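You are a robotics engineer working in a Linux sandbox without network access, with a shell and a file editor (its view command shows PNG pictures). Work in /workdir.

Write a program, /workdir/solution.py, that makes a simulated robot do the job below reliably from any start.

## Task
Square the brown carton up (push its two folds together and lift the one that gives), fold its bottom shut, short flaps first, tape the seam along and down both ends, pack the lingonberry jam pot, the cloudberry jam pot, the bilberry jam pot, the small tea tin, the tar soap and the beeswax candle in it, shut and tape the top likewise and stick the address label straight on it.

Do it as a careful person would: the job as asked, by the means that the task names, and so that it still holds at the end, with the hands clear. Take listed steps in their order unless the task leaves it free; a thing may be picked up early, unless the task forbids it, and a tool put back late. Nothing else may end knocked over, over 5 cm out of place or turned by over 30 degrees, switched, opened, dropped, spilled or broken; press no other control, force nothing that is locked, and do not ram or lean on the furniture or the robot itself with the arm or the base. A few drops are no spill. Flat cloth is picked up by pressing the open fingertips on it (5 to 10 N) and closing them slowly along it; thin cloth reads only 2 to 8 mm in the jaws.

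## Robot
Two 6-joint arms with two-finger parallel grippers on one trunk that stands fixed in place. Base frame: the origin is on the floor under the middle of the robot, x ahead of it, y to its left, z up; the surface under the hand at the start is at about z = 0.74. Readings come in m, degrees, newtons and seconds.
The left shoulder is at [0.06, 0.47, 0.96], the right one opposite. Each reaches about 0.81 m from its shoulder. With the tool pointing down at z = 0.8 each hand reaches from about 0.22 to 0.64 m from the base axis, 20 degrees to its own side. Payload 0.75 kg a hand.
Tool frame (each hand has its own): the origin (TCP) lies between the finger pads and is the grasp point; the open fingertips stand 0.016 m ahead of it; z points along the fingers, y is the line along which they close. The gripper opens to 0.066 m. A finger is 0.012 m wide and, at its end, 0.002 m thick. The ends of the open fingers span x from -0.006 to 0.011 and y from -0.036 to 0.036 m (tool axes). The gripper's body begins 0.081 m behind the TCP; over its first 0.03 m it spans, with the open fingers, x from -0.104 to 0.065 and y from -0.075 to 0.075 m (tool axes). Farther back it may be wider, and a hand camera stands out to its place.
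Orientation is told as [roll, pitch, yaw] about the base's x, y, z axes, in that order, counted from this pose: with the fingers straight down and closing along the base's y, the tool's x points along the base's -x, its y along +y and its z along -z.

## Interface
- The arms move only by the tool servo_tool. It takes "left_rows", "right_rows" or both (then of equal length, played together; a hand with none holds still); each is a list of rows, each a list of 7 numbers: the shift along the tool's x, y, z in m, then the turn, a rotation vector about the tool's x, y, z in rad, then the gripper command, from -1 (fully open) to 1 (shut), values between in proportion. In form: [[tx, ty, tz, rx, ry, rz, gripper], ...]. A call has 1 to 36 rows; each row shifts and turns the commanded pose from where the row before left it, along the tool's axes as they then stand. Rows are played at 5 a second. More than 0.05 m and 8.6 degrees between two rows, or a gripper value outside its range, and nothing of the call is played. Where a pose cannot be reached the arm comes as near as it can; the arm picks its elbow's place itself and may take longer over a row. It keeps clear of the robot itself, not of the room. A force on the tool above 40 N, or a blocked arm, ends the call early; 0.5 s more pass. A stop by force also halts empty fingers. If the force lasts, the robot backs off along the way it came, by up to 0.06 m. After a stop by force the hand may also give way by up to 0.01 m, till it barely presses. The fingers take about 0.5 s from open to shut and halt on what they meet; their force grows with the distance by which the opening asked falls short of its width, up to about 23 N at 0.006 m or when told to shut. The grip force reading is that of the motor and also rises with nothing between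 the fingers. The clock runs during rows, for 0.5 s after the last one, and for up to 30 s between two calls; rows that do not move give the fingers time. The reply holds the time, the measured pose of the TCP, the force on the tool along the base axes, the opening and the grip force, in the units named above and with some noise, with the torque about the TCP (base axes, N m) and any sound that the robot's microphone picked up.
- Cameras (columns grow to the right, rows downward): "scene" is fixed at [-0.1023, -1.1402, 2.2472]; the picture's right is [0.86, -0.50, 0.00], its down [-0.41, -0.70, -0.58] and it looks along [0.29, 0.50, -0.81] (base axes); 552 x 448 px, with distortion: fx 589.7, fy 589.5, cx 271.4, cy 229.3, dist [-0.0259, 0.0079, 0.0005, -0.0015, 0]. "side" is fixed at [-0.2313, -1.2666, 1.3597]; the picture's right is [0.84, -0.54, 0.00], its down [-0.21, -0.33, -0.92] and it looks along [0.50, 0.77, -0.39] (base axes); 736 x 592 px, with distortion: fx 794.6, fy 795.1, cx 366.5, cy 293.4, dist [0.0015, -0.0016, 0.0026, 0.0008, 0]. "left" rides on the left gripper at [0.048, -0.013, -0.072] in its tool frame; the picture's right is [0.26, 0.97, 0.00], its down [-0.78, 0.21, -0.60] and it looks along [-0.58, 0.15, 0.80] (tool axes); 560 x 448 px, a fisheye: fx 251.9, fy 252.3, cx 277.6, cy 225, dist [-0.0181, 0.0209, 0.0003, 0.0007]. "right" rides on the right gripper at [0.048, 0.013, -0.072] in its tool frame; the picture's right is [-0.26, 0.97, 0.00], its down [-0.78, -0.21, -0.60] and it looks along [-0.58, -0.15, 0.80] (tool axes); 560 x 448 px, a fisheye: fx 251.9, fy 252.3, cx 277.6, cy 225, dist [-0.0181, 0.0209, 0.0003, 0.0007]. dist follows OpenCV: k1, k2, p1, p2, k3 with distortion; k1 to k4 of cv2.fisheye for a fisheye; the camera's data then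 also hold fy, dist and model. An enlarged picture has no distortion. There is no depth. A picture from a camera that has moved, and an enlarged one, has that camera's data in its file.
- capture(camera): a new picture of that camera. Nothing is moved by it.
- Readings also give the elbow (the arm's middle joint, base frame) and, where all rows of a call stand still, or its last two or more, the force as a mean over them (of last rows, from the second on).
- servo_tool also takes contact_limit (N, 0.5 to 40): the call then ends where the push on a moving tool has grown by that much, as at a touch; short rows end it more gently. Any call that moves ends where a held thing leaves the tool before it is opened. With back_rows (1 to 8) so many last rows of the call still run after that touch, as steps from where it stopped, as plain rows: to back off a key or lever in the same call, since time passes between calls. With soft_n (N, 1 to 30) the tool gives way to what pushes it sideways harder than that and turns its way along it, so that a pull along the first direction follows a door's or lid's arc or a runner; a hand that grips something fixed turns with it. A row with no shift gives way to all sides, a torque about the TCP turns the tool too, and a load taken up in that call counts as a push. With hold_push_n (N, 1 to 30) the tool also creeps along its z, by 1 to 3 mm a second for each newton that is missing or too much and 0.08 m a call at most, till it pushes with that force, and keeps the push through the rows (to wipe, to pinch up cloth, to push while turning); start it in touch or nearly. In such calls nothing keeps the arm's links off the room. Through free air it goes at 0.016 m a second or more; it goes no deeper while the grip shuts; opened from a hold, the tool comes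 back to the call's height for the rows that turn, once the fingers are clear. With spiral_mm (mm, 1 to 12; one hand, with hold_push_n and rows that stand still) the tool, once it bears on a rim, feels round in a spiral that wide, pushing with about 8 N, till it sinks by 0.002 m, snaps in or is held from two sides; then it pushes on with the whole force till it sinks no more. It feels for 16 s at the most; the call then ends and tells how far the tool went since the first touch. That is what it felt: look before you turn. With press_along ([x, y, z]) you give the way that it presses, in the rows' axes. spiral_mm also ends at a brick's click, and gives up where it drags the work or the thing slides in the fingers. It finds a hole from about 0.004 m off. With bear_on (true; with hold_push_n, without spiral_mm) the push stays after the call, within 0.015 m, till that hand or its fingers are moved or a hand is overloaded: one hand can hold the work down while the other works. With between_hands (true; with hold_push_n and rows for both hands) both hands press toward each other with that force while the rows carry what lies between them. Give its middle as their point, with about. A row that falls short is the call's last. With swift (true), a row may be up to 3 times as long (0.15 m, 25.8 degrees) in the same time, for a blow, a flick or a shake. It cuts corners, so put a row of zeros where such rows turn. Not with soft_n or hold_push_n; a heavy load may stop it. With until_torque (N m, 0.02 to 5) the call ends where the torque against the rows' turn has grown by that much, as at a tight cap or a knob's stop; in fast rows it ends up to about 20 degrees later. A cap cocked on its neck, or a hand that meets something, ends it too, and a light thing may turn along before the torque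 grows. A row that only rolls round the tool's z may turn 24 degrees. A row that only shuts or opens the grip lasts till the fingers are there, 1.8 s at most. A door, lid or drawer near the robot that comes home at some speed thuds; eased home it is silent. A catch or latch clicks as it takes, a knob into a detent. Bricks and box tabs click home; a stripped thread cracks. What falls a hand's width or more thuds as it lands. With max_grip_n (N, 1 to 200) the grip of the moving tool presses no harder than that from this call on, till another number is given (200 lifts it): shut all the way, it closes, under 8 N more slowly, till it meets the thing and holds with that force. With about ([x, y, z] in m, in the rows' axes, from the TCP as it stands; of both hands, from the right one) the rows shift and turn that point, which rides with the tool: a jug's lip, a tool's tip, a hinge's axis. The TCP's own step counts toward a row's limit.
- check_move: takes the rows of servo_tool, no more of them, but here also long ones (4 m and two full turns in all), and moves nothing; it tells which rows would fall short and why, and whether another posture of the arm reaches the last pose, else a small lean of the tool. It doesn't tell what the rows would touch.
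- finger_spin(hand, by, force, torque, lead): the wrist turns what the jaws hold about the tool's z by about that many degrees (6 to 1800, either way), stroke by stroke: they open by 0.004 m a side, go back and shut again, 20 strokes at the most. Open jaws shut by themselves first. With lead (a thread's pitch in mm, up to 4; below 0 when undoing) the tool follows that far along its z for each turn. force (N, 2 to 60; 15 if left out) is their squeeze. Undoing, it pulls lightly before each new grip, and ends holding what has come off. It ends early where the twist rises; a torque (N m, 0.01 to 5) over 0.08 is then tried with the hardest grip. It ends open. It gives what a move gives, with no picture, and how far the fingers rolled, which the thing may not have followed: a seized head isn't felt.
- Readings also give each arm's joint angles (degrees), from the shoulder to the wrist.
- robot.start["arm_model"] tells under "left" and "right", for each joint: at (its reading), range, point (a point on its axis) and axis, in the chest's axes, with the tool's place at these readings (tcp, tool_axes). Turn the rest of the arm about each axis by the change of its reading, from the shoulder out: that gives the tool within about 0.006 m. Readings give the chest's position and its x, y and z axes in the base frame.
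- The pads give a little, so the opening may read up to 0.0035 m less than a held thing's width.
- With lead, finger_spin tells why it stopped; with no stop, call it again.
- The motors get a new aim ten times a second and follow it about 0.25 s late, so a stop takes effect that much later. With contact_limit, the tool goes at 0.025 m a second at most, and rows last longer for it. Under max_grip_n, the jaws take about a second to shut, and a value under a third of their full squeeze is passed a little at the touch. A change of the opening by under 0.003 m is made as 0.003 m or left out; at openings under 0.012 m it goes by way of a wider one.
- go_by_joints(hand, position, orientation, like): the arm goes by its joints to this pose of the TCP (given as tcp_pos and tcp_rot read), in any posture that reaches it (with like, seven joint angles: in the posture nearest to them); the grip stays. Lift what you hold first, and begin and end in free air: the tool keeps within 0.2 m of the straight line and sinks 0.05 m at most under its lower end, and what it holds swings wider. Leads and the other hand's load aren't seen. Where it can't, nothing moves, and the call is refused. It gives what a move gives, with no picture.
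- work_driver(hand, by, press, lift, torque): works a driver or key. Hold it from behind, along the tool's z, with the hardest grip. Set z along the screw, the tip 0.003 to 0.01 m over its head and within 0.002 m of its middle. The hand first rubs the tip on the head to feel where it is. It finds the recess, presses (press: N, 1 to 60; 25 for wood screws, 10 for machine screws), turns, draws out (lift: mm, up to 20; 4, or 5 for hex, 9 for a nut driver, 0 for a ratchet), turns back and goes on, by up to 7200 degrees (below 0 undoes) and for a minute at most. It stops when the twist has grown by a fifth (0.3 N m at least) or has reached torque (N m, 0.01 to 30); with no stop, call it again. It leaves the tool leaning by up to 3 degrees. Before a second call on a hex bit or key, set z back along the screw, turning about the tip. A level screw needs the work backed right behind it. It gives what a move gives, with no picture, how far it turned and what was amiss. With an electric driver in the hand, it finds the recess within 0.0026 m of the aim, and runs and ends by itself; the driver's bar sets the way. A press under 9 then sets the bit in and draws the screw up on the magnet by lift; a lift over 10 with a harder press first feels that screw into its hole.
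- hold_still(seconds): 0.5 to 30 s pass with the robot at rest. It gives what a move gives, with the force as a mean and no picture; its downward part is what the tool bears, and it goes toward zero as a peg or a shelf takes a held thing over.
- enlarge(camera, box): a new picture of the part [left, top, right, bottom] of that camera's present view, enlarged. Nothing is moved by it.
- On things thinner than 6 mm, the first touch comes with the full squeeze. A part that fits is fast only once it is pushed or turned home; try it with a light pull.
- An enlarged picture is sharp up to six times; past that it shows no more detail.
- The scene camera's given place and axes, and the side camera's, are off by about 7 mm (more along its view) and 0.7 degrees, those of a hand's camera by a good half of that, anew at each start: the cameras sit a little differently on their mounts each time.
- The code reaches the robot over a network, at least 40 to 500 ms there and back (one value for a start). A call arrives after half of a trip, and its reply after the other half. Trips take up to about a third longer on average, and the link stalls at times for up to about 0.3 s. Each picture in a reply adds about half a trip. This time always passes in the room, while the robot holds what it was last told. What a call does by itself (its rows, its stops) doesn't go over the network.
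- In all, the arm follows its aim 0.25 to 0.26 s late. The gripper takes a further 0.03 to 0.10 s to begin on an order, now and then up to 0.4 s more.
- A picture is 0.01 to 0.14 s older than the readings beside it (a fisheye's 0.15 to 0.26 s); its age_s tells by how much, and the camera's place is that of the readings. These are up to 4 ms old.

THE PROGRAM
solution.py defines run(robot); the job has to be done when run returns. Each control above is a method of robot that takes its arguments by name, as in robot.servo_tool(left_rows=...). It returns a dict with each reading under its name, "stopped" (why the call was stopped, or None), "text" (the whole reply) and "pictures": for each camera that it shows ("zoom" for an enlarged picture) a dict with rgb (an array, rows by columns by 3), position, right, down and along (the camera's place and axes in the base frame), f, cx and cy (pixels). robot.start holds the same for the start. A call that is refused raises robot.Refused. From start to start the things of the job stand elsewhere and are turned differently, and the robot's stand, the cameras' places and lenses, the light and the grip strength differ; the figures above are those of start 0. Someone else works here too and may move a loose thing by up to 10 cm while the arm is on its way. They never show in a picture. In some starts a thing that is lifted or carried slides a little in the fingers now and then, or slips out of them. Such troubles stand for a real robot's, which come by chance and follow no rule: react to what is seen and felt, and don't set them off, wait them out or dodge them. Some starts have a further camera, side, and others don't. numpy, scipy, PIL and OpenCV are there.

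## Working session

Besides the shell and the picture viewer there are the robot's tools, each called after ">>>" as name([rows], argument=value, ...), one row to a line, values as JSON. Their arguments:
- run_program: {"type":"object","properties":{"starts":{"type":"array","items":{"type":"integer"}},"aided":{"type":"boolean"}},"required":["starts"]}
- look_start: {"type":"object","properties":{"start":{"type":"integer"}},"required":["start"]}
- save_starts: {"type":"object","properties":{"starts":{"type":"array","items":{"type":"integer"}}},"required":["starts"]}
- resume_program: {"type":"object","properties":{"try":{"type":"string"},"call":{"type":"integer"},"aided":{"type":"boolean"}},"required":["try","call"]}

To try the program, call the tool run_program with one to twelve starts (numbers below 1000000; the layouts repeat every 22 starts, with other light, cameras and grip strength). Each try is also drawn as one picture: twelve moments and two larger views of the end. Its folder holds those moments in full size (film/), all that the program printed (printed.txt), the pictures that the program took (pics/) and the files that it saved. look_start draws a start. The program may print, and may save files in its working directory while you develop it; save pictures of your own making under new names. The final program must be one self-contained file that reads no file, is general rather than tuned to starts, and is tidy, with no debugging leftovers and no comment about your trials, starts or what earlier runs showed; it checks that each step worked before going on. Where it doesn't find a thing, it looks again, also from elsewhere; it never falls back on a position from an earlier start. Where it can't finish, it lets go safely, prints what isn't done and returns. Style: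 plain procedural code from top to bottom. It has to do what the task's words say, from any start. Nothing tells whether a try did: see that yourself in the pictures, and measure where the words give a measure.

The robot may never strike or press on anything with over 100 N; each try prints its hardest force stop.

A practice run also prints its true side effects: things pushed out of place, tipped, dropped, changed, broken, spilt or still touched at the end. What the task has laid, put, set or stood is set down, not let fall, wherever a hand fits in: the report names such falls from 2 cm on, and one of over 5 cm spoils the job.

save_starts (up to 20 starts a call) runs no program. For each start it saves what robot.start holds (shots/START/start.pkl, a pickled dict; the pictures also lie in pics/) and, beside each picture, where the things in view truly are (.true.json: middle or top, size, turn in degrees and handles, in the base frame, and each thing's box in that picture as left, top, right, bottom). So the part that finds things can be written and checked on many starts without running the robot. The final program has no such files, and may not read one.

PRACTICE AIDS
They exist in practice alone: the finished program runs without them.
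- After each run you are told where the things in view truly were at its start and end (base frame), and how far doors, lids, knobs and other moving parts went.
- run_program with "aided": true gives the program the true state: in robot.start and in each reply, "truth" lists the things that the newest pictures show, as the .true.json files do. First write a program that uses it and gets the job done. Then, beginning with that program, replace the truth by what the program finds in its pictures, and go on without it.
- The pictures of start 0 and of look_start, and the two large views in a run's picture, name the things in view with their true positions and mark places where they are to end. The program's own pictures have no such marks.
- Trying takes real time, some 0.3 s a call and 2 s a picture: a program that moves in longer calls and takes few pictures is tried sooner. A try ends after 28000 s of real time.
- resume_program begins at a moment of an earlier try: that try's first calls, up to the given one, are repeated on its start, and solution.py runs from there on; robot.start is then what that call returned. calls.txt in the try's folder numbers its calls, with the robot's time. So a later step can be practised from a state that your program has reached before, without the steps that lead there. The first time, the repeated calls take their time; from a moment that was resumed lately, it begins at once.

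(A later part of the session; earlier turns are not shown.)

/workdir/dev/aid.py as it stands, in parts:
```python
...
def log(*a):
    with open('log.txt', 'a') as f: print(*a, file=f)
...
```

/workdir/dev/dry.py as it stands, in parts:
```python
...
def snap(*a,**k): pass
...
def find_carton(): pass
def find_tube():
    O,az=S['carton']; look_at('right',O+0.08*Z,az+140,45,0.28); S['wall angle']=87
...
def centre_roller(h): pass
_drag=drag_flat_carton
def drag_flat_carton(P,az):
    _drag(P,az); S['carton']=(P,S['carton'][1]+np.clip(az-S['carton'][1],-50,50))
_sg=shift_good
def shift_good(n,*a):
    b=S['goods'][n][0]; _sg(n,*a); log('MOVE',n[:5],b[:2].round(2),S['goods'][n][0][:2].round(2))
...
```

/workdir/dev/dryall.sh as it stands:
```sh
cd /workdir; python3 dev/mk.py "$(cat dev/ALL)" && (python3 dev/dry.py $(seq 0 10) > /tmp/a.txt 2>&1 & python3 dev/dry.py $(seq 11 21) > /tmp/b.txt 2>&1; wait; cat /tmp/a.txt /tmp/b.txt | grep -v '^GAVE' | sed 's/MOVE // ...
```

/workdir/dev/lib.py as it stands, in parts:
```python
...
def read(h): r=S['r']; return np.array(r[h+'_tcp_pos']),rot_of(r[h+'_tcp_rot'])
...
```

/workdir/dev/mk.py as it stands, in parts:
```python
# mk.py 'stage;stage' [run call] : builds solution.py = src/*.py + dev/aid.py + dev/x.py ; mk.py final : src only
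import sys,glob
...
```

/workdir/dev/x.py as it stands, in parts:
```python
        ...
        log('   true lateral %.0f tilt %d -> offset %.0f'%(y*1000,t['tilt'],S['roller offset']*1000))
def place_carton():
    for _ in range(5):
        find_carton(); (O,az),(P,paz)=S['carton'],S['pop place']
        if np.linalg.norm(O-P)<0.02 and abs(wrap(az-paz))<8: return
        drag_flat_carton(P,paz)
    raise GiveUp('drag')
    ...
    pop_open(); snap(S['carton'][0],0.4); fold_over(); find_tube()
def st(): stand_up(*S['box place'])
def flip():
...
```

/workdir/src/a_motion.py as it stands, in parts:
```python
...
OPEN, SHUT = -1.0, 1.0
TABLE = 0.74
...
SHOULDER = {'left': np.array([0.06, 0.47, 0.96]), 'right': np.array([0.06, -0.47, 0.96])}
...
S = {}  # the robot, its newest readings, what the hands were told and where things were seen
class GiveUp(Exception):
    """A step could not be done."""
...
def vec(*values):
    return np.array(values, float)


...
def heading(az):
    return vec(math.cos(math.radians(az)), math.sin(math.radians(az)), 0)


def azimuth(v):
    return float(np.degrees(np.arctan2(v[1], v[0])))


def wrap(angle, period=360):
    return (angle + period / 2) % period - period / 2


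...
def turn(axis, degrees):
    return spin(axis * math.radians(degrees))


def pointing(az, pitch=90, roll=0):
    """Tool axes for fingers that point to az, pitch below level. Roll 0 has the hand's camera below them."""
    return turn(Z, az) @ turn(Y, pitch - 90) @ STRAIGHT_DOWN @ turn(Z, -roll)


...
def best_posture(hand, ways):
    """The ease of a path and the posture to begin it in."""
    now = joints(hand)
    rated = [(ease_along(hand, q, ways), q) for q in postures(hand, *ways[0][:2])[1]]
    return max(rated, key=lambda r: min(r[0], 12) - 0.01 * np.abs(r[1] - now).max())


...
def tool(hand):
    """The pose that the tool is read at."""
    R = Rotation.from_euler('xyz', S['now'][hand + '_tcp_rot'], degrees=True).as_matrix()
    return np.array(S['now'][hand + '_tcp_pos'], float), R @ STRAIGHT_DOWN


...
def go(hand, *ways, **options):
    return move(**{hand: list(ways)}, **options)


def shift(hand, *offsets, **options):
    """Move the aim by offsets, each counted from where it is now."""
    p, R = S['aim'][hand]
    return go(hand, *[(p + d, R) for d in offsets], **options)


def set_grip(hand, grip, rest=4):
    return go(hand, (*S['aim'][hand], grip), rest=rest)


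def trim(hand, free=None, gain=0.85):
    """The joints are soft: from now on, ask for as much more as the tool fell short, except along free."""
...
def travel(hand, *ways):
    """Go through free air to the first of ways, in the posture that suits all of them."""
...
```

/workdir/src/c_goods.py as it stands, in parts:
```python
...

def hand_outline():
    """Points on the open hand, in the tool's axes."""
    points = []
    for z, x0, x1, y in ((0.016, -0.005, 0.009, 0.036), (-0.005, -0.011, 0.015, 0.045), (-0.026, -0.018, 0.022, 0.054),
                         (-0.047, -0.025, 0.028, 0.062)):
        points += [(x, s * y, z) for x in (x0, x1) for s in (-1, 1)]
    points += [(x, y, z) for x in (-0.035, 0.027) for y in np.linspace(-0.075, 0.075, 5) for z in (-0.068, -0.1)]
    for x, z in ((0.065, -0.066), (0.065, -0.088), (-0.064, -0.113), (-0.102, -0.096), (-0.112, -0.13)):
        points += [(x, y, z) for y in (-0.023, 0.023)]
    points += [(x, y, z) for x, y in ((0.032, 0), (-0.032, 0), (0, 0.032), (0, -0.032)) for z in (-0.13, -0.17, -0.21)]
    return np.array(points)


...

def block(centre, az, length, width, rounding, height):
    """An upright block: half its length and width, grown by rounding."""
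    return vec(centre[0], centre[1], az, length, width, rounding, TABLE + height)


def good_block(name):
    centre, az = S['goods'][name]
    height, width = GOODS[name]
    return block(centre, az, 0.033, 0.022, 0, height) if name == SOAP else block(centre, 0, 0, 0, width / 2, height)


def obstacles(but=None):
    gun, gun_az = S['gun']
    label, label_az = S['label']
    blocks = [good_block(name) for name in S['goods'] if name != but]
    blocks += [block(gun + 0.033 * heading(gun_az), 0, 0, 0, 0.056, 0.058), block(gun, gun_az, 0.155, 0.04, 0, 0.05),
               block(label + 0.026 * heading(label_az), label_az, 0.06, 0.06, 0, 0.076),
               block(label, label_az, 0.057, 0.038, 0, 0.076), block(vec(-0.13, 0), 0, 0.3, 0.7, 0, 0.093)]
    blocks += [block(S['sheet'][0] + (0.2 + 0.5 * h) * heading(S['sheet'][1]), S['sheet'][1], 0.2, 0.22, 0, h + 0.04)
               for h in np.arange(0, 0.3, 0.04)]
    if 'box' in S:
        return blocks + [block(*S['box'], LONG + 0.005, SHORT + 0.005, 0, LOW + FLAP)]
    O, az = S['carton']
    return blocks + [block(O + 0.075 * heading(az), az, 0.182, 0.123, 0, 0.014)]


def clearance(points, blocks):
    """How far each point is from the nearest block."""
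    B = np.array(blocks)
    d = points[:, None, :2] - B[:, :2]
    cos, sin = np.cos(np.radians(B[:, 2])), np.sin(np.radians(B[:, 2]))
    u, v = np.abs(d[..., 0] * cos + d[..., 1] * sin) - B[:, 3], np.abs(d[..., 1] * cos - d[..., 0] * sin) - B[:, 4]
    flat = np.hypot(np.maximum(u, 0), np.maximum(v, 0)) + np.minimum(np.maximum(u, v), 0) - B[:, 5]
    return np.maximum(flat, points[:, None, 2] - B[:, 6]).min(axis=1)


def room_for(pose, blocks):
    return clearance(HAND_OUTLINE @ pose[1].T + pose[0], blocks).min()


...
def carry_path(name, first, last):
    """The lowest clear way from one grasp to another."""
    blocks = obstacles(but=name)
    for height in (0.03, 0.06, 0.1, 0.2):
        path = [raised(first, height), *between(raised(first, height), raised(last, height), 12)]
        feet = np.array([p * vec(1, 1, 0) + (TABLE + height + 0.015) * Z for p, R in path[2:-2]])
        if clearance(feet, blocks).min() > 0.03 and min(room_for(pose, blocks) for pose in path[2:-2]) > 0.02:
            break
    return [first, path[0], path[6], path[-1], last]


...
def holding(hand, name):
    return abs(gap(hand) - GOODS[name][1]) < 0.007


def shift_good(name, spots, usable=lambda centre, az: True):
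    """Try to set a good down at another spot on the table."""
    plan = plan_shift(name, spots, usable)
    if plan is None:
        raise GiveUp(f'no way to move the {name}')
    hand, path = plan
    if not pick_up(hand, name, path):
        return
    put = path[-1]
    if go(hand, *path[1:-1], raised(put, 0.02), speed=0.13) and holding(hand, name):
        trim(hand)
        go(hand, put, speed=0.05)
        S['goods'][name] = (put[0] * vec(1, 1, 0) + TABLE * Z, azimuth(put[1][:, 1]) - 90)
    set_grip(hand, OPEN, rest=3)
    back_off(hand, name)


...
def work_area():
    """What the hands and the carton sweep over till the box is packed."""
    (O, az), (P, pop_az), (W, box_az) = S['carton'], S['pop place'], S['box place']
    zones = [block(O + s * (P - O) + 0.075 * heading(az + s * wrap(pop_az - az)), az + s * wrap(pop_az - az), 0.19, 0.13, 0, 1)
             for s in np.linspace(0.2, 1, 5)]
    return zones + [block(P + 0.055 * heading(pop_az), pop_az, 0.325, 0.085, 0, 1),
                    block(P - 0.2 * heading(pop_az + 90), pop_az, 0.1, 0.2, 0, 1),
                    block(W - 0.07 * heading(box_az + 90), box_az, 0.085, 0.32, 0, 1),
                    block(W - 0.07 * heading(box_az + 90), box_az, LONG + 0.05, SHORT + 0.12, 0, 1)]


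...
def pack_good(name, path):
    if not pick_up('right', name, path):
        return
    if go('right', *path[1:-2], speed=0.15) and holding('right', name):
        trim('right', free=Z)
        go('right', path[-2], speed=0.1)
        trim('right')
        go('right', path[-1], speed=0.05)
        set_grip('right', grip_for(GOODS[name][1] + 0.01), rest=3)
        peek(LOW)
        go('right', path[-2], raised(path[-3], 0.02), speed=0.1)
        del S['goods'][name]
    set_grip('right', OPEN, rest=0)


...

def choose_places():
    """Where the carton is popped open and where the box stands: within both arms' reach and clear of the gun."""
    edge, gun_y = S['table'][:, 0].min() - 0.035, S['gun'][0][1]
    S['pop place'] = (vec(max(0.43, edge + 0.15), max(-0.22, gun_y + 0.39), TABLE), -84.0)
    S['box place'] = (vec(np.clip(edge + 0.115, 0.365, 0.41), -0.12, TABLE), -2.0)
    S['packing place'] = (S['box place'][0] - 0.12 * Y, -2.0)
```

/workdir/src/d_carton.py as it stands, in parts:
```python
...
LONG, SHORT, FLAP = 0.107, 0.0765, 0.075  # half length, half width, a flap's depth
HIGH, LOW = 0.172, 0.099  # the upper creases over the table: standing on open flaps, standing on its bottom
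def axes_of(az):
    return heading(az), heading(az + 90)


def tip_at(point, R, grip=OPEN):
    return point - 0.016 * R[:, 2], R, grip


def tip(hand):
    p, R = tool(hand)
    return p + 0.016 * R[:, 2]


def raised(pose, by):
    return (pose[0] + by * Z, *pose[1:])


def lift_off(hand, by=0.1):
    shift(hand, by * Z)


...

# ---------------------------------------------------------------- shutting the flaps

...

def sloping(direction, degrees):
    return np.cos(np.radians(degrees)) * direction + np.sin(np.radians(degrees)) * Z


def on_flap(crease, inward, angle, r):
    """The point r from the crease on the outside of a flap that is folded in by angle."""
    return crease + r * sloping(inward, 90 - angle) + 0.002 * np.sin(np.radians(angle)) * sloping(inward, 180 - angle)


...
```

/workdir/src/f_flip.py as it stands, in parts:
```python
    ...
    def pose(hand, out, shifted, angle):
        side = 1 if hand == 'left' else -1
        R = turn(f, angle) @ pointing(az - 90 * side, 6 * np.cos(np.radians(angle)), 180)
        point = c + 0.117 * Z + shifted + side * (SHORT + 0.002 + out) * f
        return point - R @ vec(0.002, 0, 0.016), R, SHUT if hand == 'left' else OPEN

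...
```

```bash
cd /workdir && python3 - <<'E'
s=open('src/d_carton.py').read()
old=s[s.index("def drag_flat_carton("):s.index("# ---------------------------------------------------------------- shutting")]
new='''def touch_down(hand, pose):
    """Lower the fingertips till something stops them. Tells how far above the pose to aim for a bare touch."""
    go(hand, raised(pose, 0.027))
    trim(hand)
    lags = []
    for height in np.arange(0.012, -0.017, -0.004):
        if not go(hand, raised(pose, height), speed=0.05):
            return tool(hand)[0][2] - pose[0][2]
        lags.append(tool(hand)[0][2] - S['aim'][hand][0][2])
        if lags[-1] > lags[0] + 0.004:
            break
    return height + lags[-1] - lags[0]


def drag_flat_carton(goal):
    """Press the fingertips on the flat carton and slide it till its middle is at a place."""
    O, az = S['carton']
    start = O + 0.075 * heading(az)
    paths = [[tip_at(point + height * Z, pointing(a)) for point, height in ((start, 0.09), (start, 0.012), (goal, 0.012))]
             for a in az + vec(90, 0, -90, 180)]
    above, first, last = max(paths, key=lambda path: min(best_posture('right', path)[0], 20))
    travel('right', above, first, last)
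    level = touch_down('right', first) - 0.002
    for _ in range(2):
        if go('right', raised(last, level), hold_push_n=6, speed=0.07, rest=2):
            trim('right', free=Z)
    go('right', (tool('right')[0] + 0.1 * Z - S['bias']['right'][:3], last[1]))
    S['carton'] = (O + goal - start, az)


def swing_flat_carton(by, goal):
    """Turn the flat carton by pushing its edge near the end that also brings its middle nearer to a place."""
    O, az = S['carton']
    ex, ey = axes_of(az)
    middle, blocks, plans = O + 0.075 * ex, obstacles()[:-1], []
    for end in (1, -1):
        pivot = middle - 0.1 * end * ex
        arm = 0.25 * end * ex - 0.13 * end * np.sign(by) * ey
        points = [pivot + turn(Z, a) @ arm + 0.003 * Z for a in np.linspace(-5 * np.sign(by), by, 5)]
        after = pivot + turn(Z, by) @ (O - pivot)
        miss = np.linalg.norm(after + 0.075 * heading(az + by) - goal)
        for pitch in (90, 75, 60):
            R = pointing(azimuth(points[2] - SHOULDER['right']), pitch)
            path = [tip_at(point, R, SHUT) for point in [points[0] + 0.1 * Z] + points]
            room = min(room_for(pose, blocks) for pose in path)
            plans.append((min(best_posture('right', path)[0], 3) / 10 + 10 * min(room, 0.015) - miss + pitch / 1e4, path, after))
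    _, path, after = max(plans, key=lambda plan: plan[0])
    travel('right', *path)
    go('right', raised(path[1], 0.02))
    trim('right')
    go('right', *path[1:], speed=0.06)
    go('right', raised(path[-2], 0.1))
    S['carton'] = (after, az + by)


def place_carton():
    """Bring the flat carton to where both hands reach its folds."""
    P, pop_az = S['pop place']
    goal = P + 0.075 * heading(pop_az)
    for _ in range(10):
        find_carton()
        O, az = S['carton']
        miss, askew = np.linalg.norm(O + 0.075 * heading(az) - goal), wrap(pop_az - az)
        if miss > (0.07 if abs(askew) > 7 else 0.022):
            drag_flat_carton(goal)
        elif abs(askew) > 7:
            swing_flat_carton(float(np.clip(askew, -30, 30)), goal)
        else:
            return
    raise GiveUp('the carton could not be brought within reach')


def pop_open(height):
    """Push the two folds together and lift the right one till the carton gives. Tells whether it did.

    It gives only where the fingertips' corners meet the folds near their creases."""
    O, az = S['carton']
    ex, R = heading(az), pointing(az + 180, 77)
    stop, start = tip_at(O - 0.122 * ex, pointing(az, 55, 90), SHUT), tip_at(O + 0.277 * ex, R, 0.5)
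    travel('left', raised(stop, 0.1), stop, tip_at(O - 0.13 * ex, pointing(az, 44)))
    go('left', raised(stop, touch_down('left', stop) - 0.007))
    travel('right', raised(start, 0.1), start, *[fold_pose(O, az, angle, 0) for angle in (20, 90, 135)])
    level = touch_down('right', start) + height
    go('right', raised(start, level + 0.02), raised(start, level), speed=0.05)

    def toward(length, rise):
        foot = O + ((tip('left') - O) @ ex) * ex + ((tip('left') - O) @ heading(az + 90) * 0.5) * heading(az + 90)
        return tip_at(foot + level * Z + length * sloping(ex, rise), R, 0.5)

    def span():
        return np.linalg.norm(tip('right') - tip('left'))

    go('right', toward(0.337, 0), speed=0.05)
    flat, gave = span(), False
    for length, rise in ((0.337, 11), (0.327, 12), (0.318, 12), (0.31, 12)) if flat > 0.352 else ():
        if not go('right', toward(length, rise), speed=0.05, rest=3):
            break
        gave = span() < flat - 0.004
        if gave:
            go('right', toward(0.312, 17), speed=0.04, rest=8)
            break
    S['carton'] = (O + ((tip('left') - O) @ ex + 0.108) * ex, az)
    go('right', toward(0.35, 9), toward(0.39, 6), speed=0.05)
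    shift('left', 0.03 * Z - 0.02 * ex)
    return gave


def fold_pose(O, az, angle, squeeze):
    """The right fingers' sides on the free fold, with the side walls at an angle to the table."""
    ex = heading(az)
    R = pointing(az + 180, 90 + np.interp(angle, [12, 50, 70, 90, 125, 150], [-13, 4, 15, 38, 38, 25]))
    touch = vec(-0.009, 0, 0) - np.interp(angle, [55, 85], [0.02, 0]) * vec(0.32, 0, 1)
    return O + 0.106 * ex + 0.005 * Z + (0.15 - squeeze) * sloping(ex, angle) - R @ touch, R, OPEN


def fold_over():
    """Fold the walls well past square, so that they spring back to it."""
    O, az = S['carton']
    ex = heading(az)
    stop = tip_at(O - 0.116 * ex, pointing(az, 44))
    go('left', raised(stop, 0.03))
    go('left', raised(stop, touch_down('left', stop) - 0.006))
    go('right', fold_pose(O, az, 16, -0.03))
    for angle in (18, 24, 32, 42, 52, 62, 72, 82):
        trim('right', gain=0.7)
        O = O + ((tip('left') - O) @ ex + 0.109) * ex
        go('right', fold_pose(O, az, angle - 4, 0), fold_pose(O, az, angle, 0), speed=0.06)
        peek_carton()
    S['carton'], S['bias']['right'] = (O, az), S['bias']['right'] * 0.3
    go('right', fold_pose(O, az, 90, 0.01), fold_pose(O, az, 94, 0.016), speed=0.06)
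    shift('left', 0.06 * Z - 0.13 * ex, 0.16 * Z - 0.15 * ex)
    S['bias']['right'] = np.zeros(6)
    go('right', *[fold_pose(O, az, a, 0.014) for a in range(95, 121, 5)],
       *[fold_pose(O, az, a, 0.01) for a in (125, 130, 135, 138)], speed=0.06, rest=25)
    peek_carton()
    go('right', *[fold_pose(O, az, a, 0.002) for a in range(135, 80, -10)], speed=0.07, rest=0)
    shift('right', 0.02 * (Z + ex), 0.08 * (Z + ex))


def stand_up(c, box_az):
    """Pinch the upper wall of the lying tube through its bottom end and stand the tube bottom up."""
    O, az = S['carton']
    ex, ey = axes_of(az)
    pinch = (O + 0.153 * sloping(ex, S['wall angle']) + 0.002 * Z - 0.052 * ey, pointing(az + 90, 0, 90))
    before = (pinch[0] - 0.105 * ey + 0.008 * Z, pointing(az + 90, 12, 90), OPEN)
    put = (c - SHORT * heading(box_az + 90) + (HIGH + 0.003) * Z, pointing(box_az))
    carry = [raised(pinch, 0.11), (put[0] + vec(0.05, -0.05, 0.1), pointing(az + 90, 90, 90)), raised(put, 0.04)]
    travel('right', raised(before, 0.08), before, pinch, *carry, put)
    go('right', before)
    trim('right')
    go('right', (pinch[0] - 0.06 * ey + 0.004 * Z, pointing(az + 90, 8, 90)), pinch, speed=0.08)
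    set_grip('right', SHUT)
    held = go('right', *carry, speed=0.1, rate=30)
    if held:
        trim('right', free=Z)
        go('right', raised(put, -0.004), speed=0.04)
    set_grip('right', -0.2)
    lift_off('right', 0.14)
    S['box'] = (c, box_az)


'''
s=s.replace(old,new)
a=s.index("def sloping("); b=s.index("def on_flap(")
slo=s[a:b]; s=s[:a]+s[b:]
s=s.replace("def tip_at(",slo+"def tip_at(")
open('src/d_carton.py','w').write(s)

s=open('src/c_goods.py').read()
old=s[s.index("def hand_outline("):s.index("def block(")]
new='''def hand_outline(opening):
    """Points on the hand, in the tool's axes."""
    points = []
    for z, x0, x1, y in ((0.016, -0.005, 0.009, 0.003), (-0.005, -0.011, 0.015, 0.012), (-0.026, -0.018, 0.022, 0.021),
                         (-0.047, -0.025, 0.028, 0.029)):
        points += [(x, s * (y + opening / 2), z) for x in (x0, x1) for s in (-1, 1)]
    points += [(x, y, z) for x in (-0.035, 0.027) for y in np.linspace(-0.075, 0.075, 5) for z in (-0.068, -0.1)]
    for x, z in ((0.065, -0.066), (0.065, -0.088), (-0.064, -0.113), (-0.102, -0.096), (-0.112, -0.13)):
        points += [(x, y, z) for y in (-0.023, 0.023)]
    points += [(x, y, z) for x, y in ((0.032, 0), (-0.032, 0), (0, 0.032), (0, -0.032)) for z in (-0.13, -0.17, -0.21)]
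    return np.array(points)


HAND_OUTLINE = {OPEN: hand_outline(0.066), SHUT: hand_outline(0)}


'''
s=s.replace(old,new)
s=s.replace("    return clearance(HAND_OUTLINE @ pose[1].T + pose[0], blocks).min()","    return clearance(HAND_OUTLINE[SHUT if SHUT in pose[2:] else OPEN] @ pose[1].T + pose[0], blocks).min()")
s=s.replace("for height in (0.03, 0.06, 0.1, 0.2):","for height in (0.025, 0.055, 0.115, 0.22):")
s=s.replace("(TABLE + height + 0.015) * Z for p, R in path[2:-2]])","(TABLE + height + 0.008) * Z for p, R in path[1:-1]])")
s=s.replace("clearance(feet, blocks).min() > 0.03 and","clearance(feet, blocks).min() > 0.045 and")
s=s.replace("raised(last, height), 12)]","raised(last, height), 24)]").replace("path[0], path[6], path[-1]","path[0], path[12], path[-1]").replace("for pose in path[2:-2]) > 0.02","for pose in path[3:-3]) > 0.02")
s=s.replace("""    if go(hand, *path[1:-1], raised(put, 0.02), speed=0.13) and holding(hand, name):
        trim(hand)
""","""    if lift_good(hand, name, path[1]) and go(hand, *path[2:-1], raised(put, 0.02), speed=0.13) and holding(hand, name):
        trim(hand)
""")
s=s.replace("""def shift_good(""","""def lift_good(hand, name, pose):
    if not go(hand, pose, speed=0.1) or not holding(hand, name):
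        return False
    trim(hand, gain=0.6)
    return True


def shift_good(""")
s=s.replace("""    if go('right', *path[1:-2], speed=0.15) and holding('right', name):""","""    if lift_good('right', name, path[1]) and go('right', *path[2:-2], speed=0.15) and holding('right', name):""")
old=s[s.index("    zones = [block(O + s"):s.index("    return zones + [")]
new='''    start, goal, askew = O + 0.075 * heading(az), P + 0.075 * heading(pop_az), wrap(az - pop_az)
    margin = np.interp(abs(askew), [7, 30], [0.01, 0.04])
    zones = [block(start + s * (goal - start), az, 0.19, 0.13, 0, 1) for s in np.linspace(0.2, 1, 5)]
    zones += [block(goal, pop_az + s * askew, 0.18, 0.123, margin, 1) for s in np.linspace(0, 1, 6)]
'''
s=s.replace(old,new)
old=s[s.index("def choose_places("):]
new='''def choose_places():
    """Where the carton is popped open and where the box stands: in both arms' reach and clear of what must stay."""
    edge, gun_y = S['table'][:, 0].min() - 0.035, S['gun'][0][1]
    fixed, y = fixtures(), max(-0.18, gun_y + 0.4)
    far_edge = np.array([(0.123, s, TABLE) for s in np.arange(-0.27, 0.13, 0.02)])
    for x in np.arange(max(0.43, edge + 0.14), 0.38, -0.01):
        if clearance(far_edge + vec(x, y, 0), fixed).min() > 0.035:
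            break
    S['pop place'] = (vec(x, y, TABLE), -87.0)
    for x in np.arange(max(0.37, edge + 0.112), edge + 0.11, -0.01):
        if clearance(vec(x + 0.14, -0.125, TABLE)[None], fixed)[0] > 0.05:
            break
    S['box place'] = (vec(x, -0.12, TABLE), -2.0)
    S['packing place'] = (vec(max(0.37, x), -0.25, TABLE), -2.0)
'''
s=s.replace(old,new)
old=s[s.index("def obstacles("):s.index("def clearance(")]
new='''def fixtures():
    """The gun, the label on its feeder, the robot's stand and the leaning sheet."""
    (gun, gun_az), (label, label_az), (sheet, sheet_az) = S['gun'], S['label'], S['sheet']
    blocks = [block(gun + 0.033 * heading(gun_az), 0, 0, 0, 0.056, 0.058), block(gun, gun_az, 0.155, 0.04, 0, 0.05),
              block(label + 0.026 * heading(label_az), label_az, 0.06, 0.06, 0, 0.076),
              block(label, label_az, 0.057, 0.038, 0, 0.076), block(vec(-0.13, 0), 0, 0.3, 0.7, 0, 0.093)]
    return blocks + [block(sheet + (0.2 + 0.5 * h) * heading(sheet_az), sheet_az, 0.2, 0.22, 0, h + 0.04)
                     for h in np.arange(0, 0.3, 0.04)]


def obstacles(but=None):
    """All that stands on the table; the carton comes last."""
    blocks = fixtures() + [good_block(name) for name in S['goods'] if name != but]
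    if 'box' in S:
        return blocks + [block(*S['box'], LONG + 0.005, SHORT + 0.005, 0, LOW + FLAP)]
    O, az = S['carton']
    return blocks + [block(O + 0.075 * heading(az), az, 0.182, 0.123, 0, 0.014)]


'''
s=s.replace(old,new)
open('src/c_goods.py','w').write(s)

s=open('dev/x.py').read()
old=s[s.index("def place_carton("):s.index("def st()")]
new='''def peek_carton(): snap(S['carton'][0]+0.07*Z,0.4)
def sq():
    for h in (0.007,0.004,0.009):
        ok=pop_open(h); log('GAVE WAY',ok,h); peek_carton()
        if ok: break
        lift_off('right'); lift_off('left'); find_carton()
    fold_over(); find_tube()
'''
s=s.replace(old,new); open('dev/x.py','w').write(s)
s=open('dev/dry.py').read()
old=s[s.index("_drag=drag"):s.index("_sg=shift_good")]
s=s.replace(old,"_po=pop_open\ndef pop_open(h): _po(h); return True\n"); open('dev/dry.py','w').write(s)
E
echo > dev/exp.py; bash dev/dryall.sh | sed -E 's/[a-z][a-z ]{4} \[[^|]*\] \| //g; s/==== [a-z_]*\(LOW\)[^|]*\|//g'
```

```text
0 cpu 2 GAVE WAY True .007 |    483 t997
1 cpu 1 GAVE WAY True .007 | E -0 left back_off:378 |    472 t959
2 cpu 1 GAVE WAY True .007 | E (travel) -1 right turn_over:992 | E -1 right both:984 | E -1 right both:984 | E -0 right both:984 |    526 t1062
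3 cpu 1 GAVE WAY True .007 |    459 t942
4 cpu 1 GAVE WAY True .007 |    487 t973
5 cpu 7 GAVE WAY True .007 |    469 t976
6 cpu 1 E -2 right back_off:378 | GAVE WAY True .007 |    488 t993
7 cpu 7 GAVE WAY True .007 |    467 t958
8 cpu 1 GAVE WAY True .007 | E -0 left back_off:378 |    481 t986
9 cpu 1 GAVE WAY True .007 | E (travel) -3 left look_at:1125 |    473 t943
10 cpu 1 E -6 right back_off:378 | GAVE WAY True .007 |    471 t977
11 cpu 2 GAVE WAY True .007 | E -5 right fold_over:691 | E -6 right fold_over:694 |    499 t995
12 cpu 1 GAVE WAY True .007 | E (travel) -6 left look_at:1125 | E -1 left back_off:378 |    478 t948
13 cpu 9 E -0 right back_off:378 | GAVE WAY True .007 | GAVE UP no way to move the tar soap |  344 t683
14 cpu 1 GAVE WAY True .007 | E -0 left back_off:378 |    496 t1001
15 cpu 2 GAVE WAY True .007 | E (travel) -5 left look_at:1125 |    499 t1020
16 cpu 1 GAVE WAY True .007 |    487 t995
17 cpu 1 GAVE WAY True .007 | E -3 left back_off:378 | E -2 left back_off:378 |    504 t1001
18 cpu 1 GAVE WAY True .007 | E -1 right fold_over:694 | E (travel) -6 left look_at:1125 | GAVE UP no way to move the tar soap |  334 t666
19 cpu 1 GAVE WAY True .007 |    505 t1030
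20 cpu 1 GAVE WAY True .007 |    480 t973
21 cpu 1 GAVE WAY True .007 |    489 t992
```

```bash
cd /workdir && wc -l src/*.py dev/*.py && cat dev/ALL
```

```text
   220 src/a_motion.py
   303 src/c_goods.py
   300 src/d_carton.py
   138 src/e_tape.py
    57 src/f_flip.py
    70 dev/aid.py
    11 dev/build.py
    28 dev/carve.py
    28 dev/coll.py
    54 dev/dry.py
    30 dev/e.py
    18 dev/e_close.py
    35 dev/e_flip.py
    44 dev/e_hold.py
    19 dev/e_overfold.py
    23 dev/e_short.py
    20 dev/e_stand.py
    25 dev/e_tip2.py
     1 dev/exp.py
    72 dev/flaps.py
    46 dev/geo.py
   172 dev/lib.py
     9 dev/mk.py
    19 dev/mont.py
    22 dev/scan.py
    28 dev/t1.py
    24 dev/t2.py
    25 dev/t3.py
    20 dev/t4.py
    15 dev/t5.py
    11 dev/t6.py
    19 dev/t7.py
    18 dev/t8.py
    14 dev/tab.py
     9 dev/tab2.py
    10 dev/tv.py
    63 dev/x.py
  2020 total
survey;clear_work_area;place_carton;sq;st;shut_flaps(HIGH);tape_seam(HIGH);flip;rebox('packing place');pack;rebox;shut_flaps(LOW);tape_seam(LOW)
```

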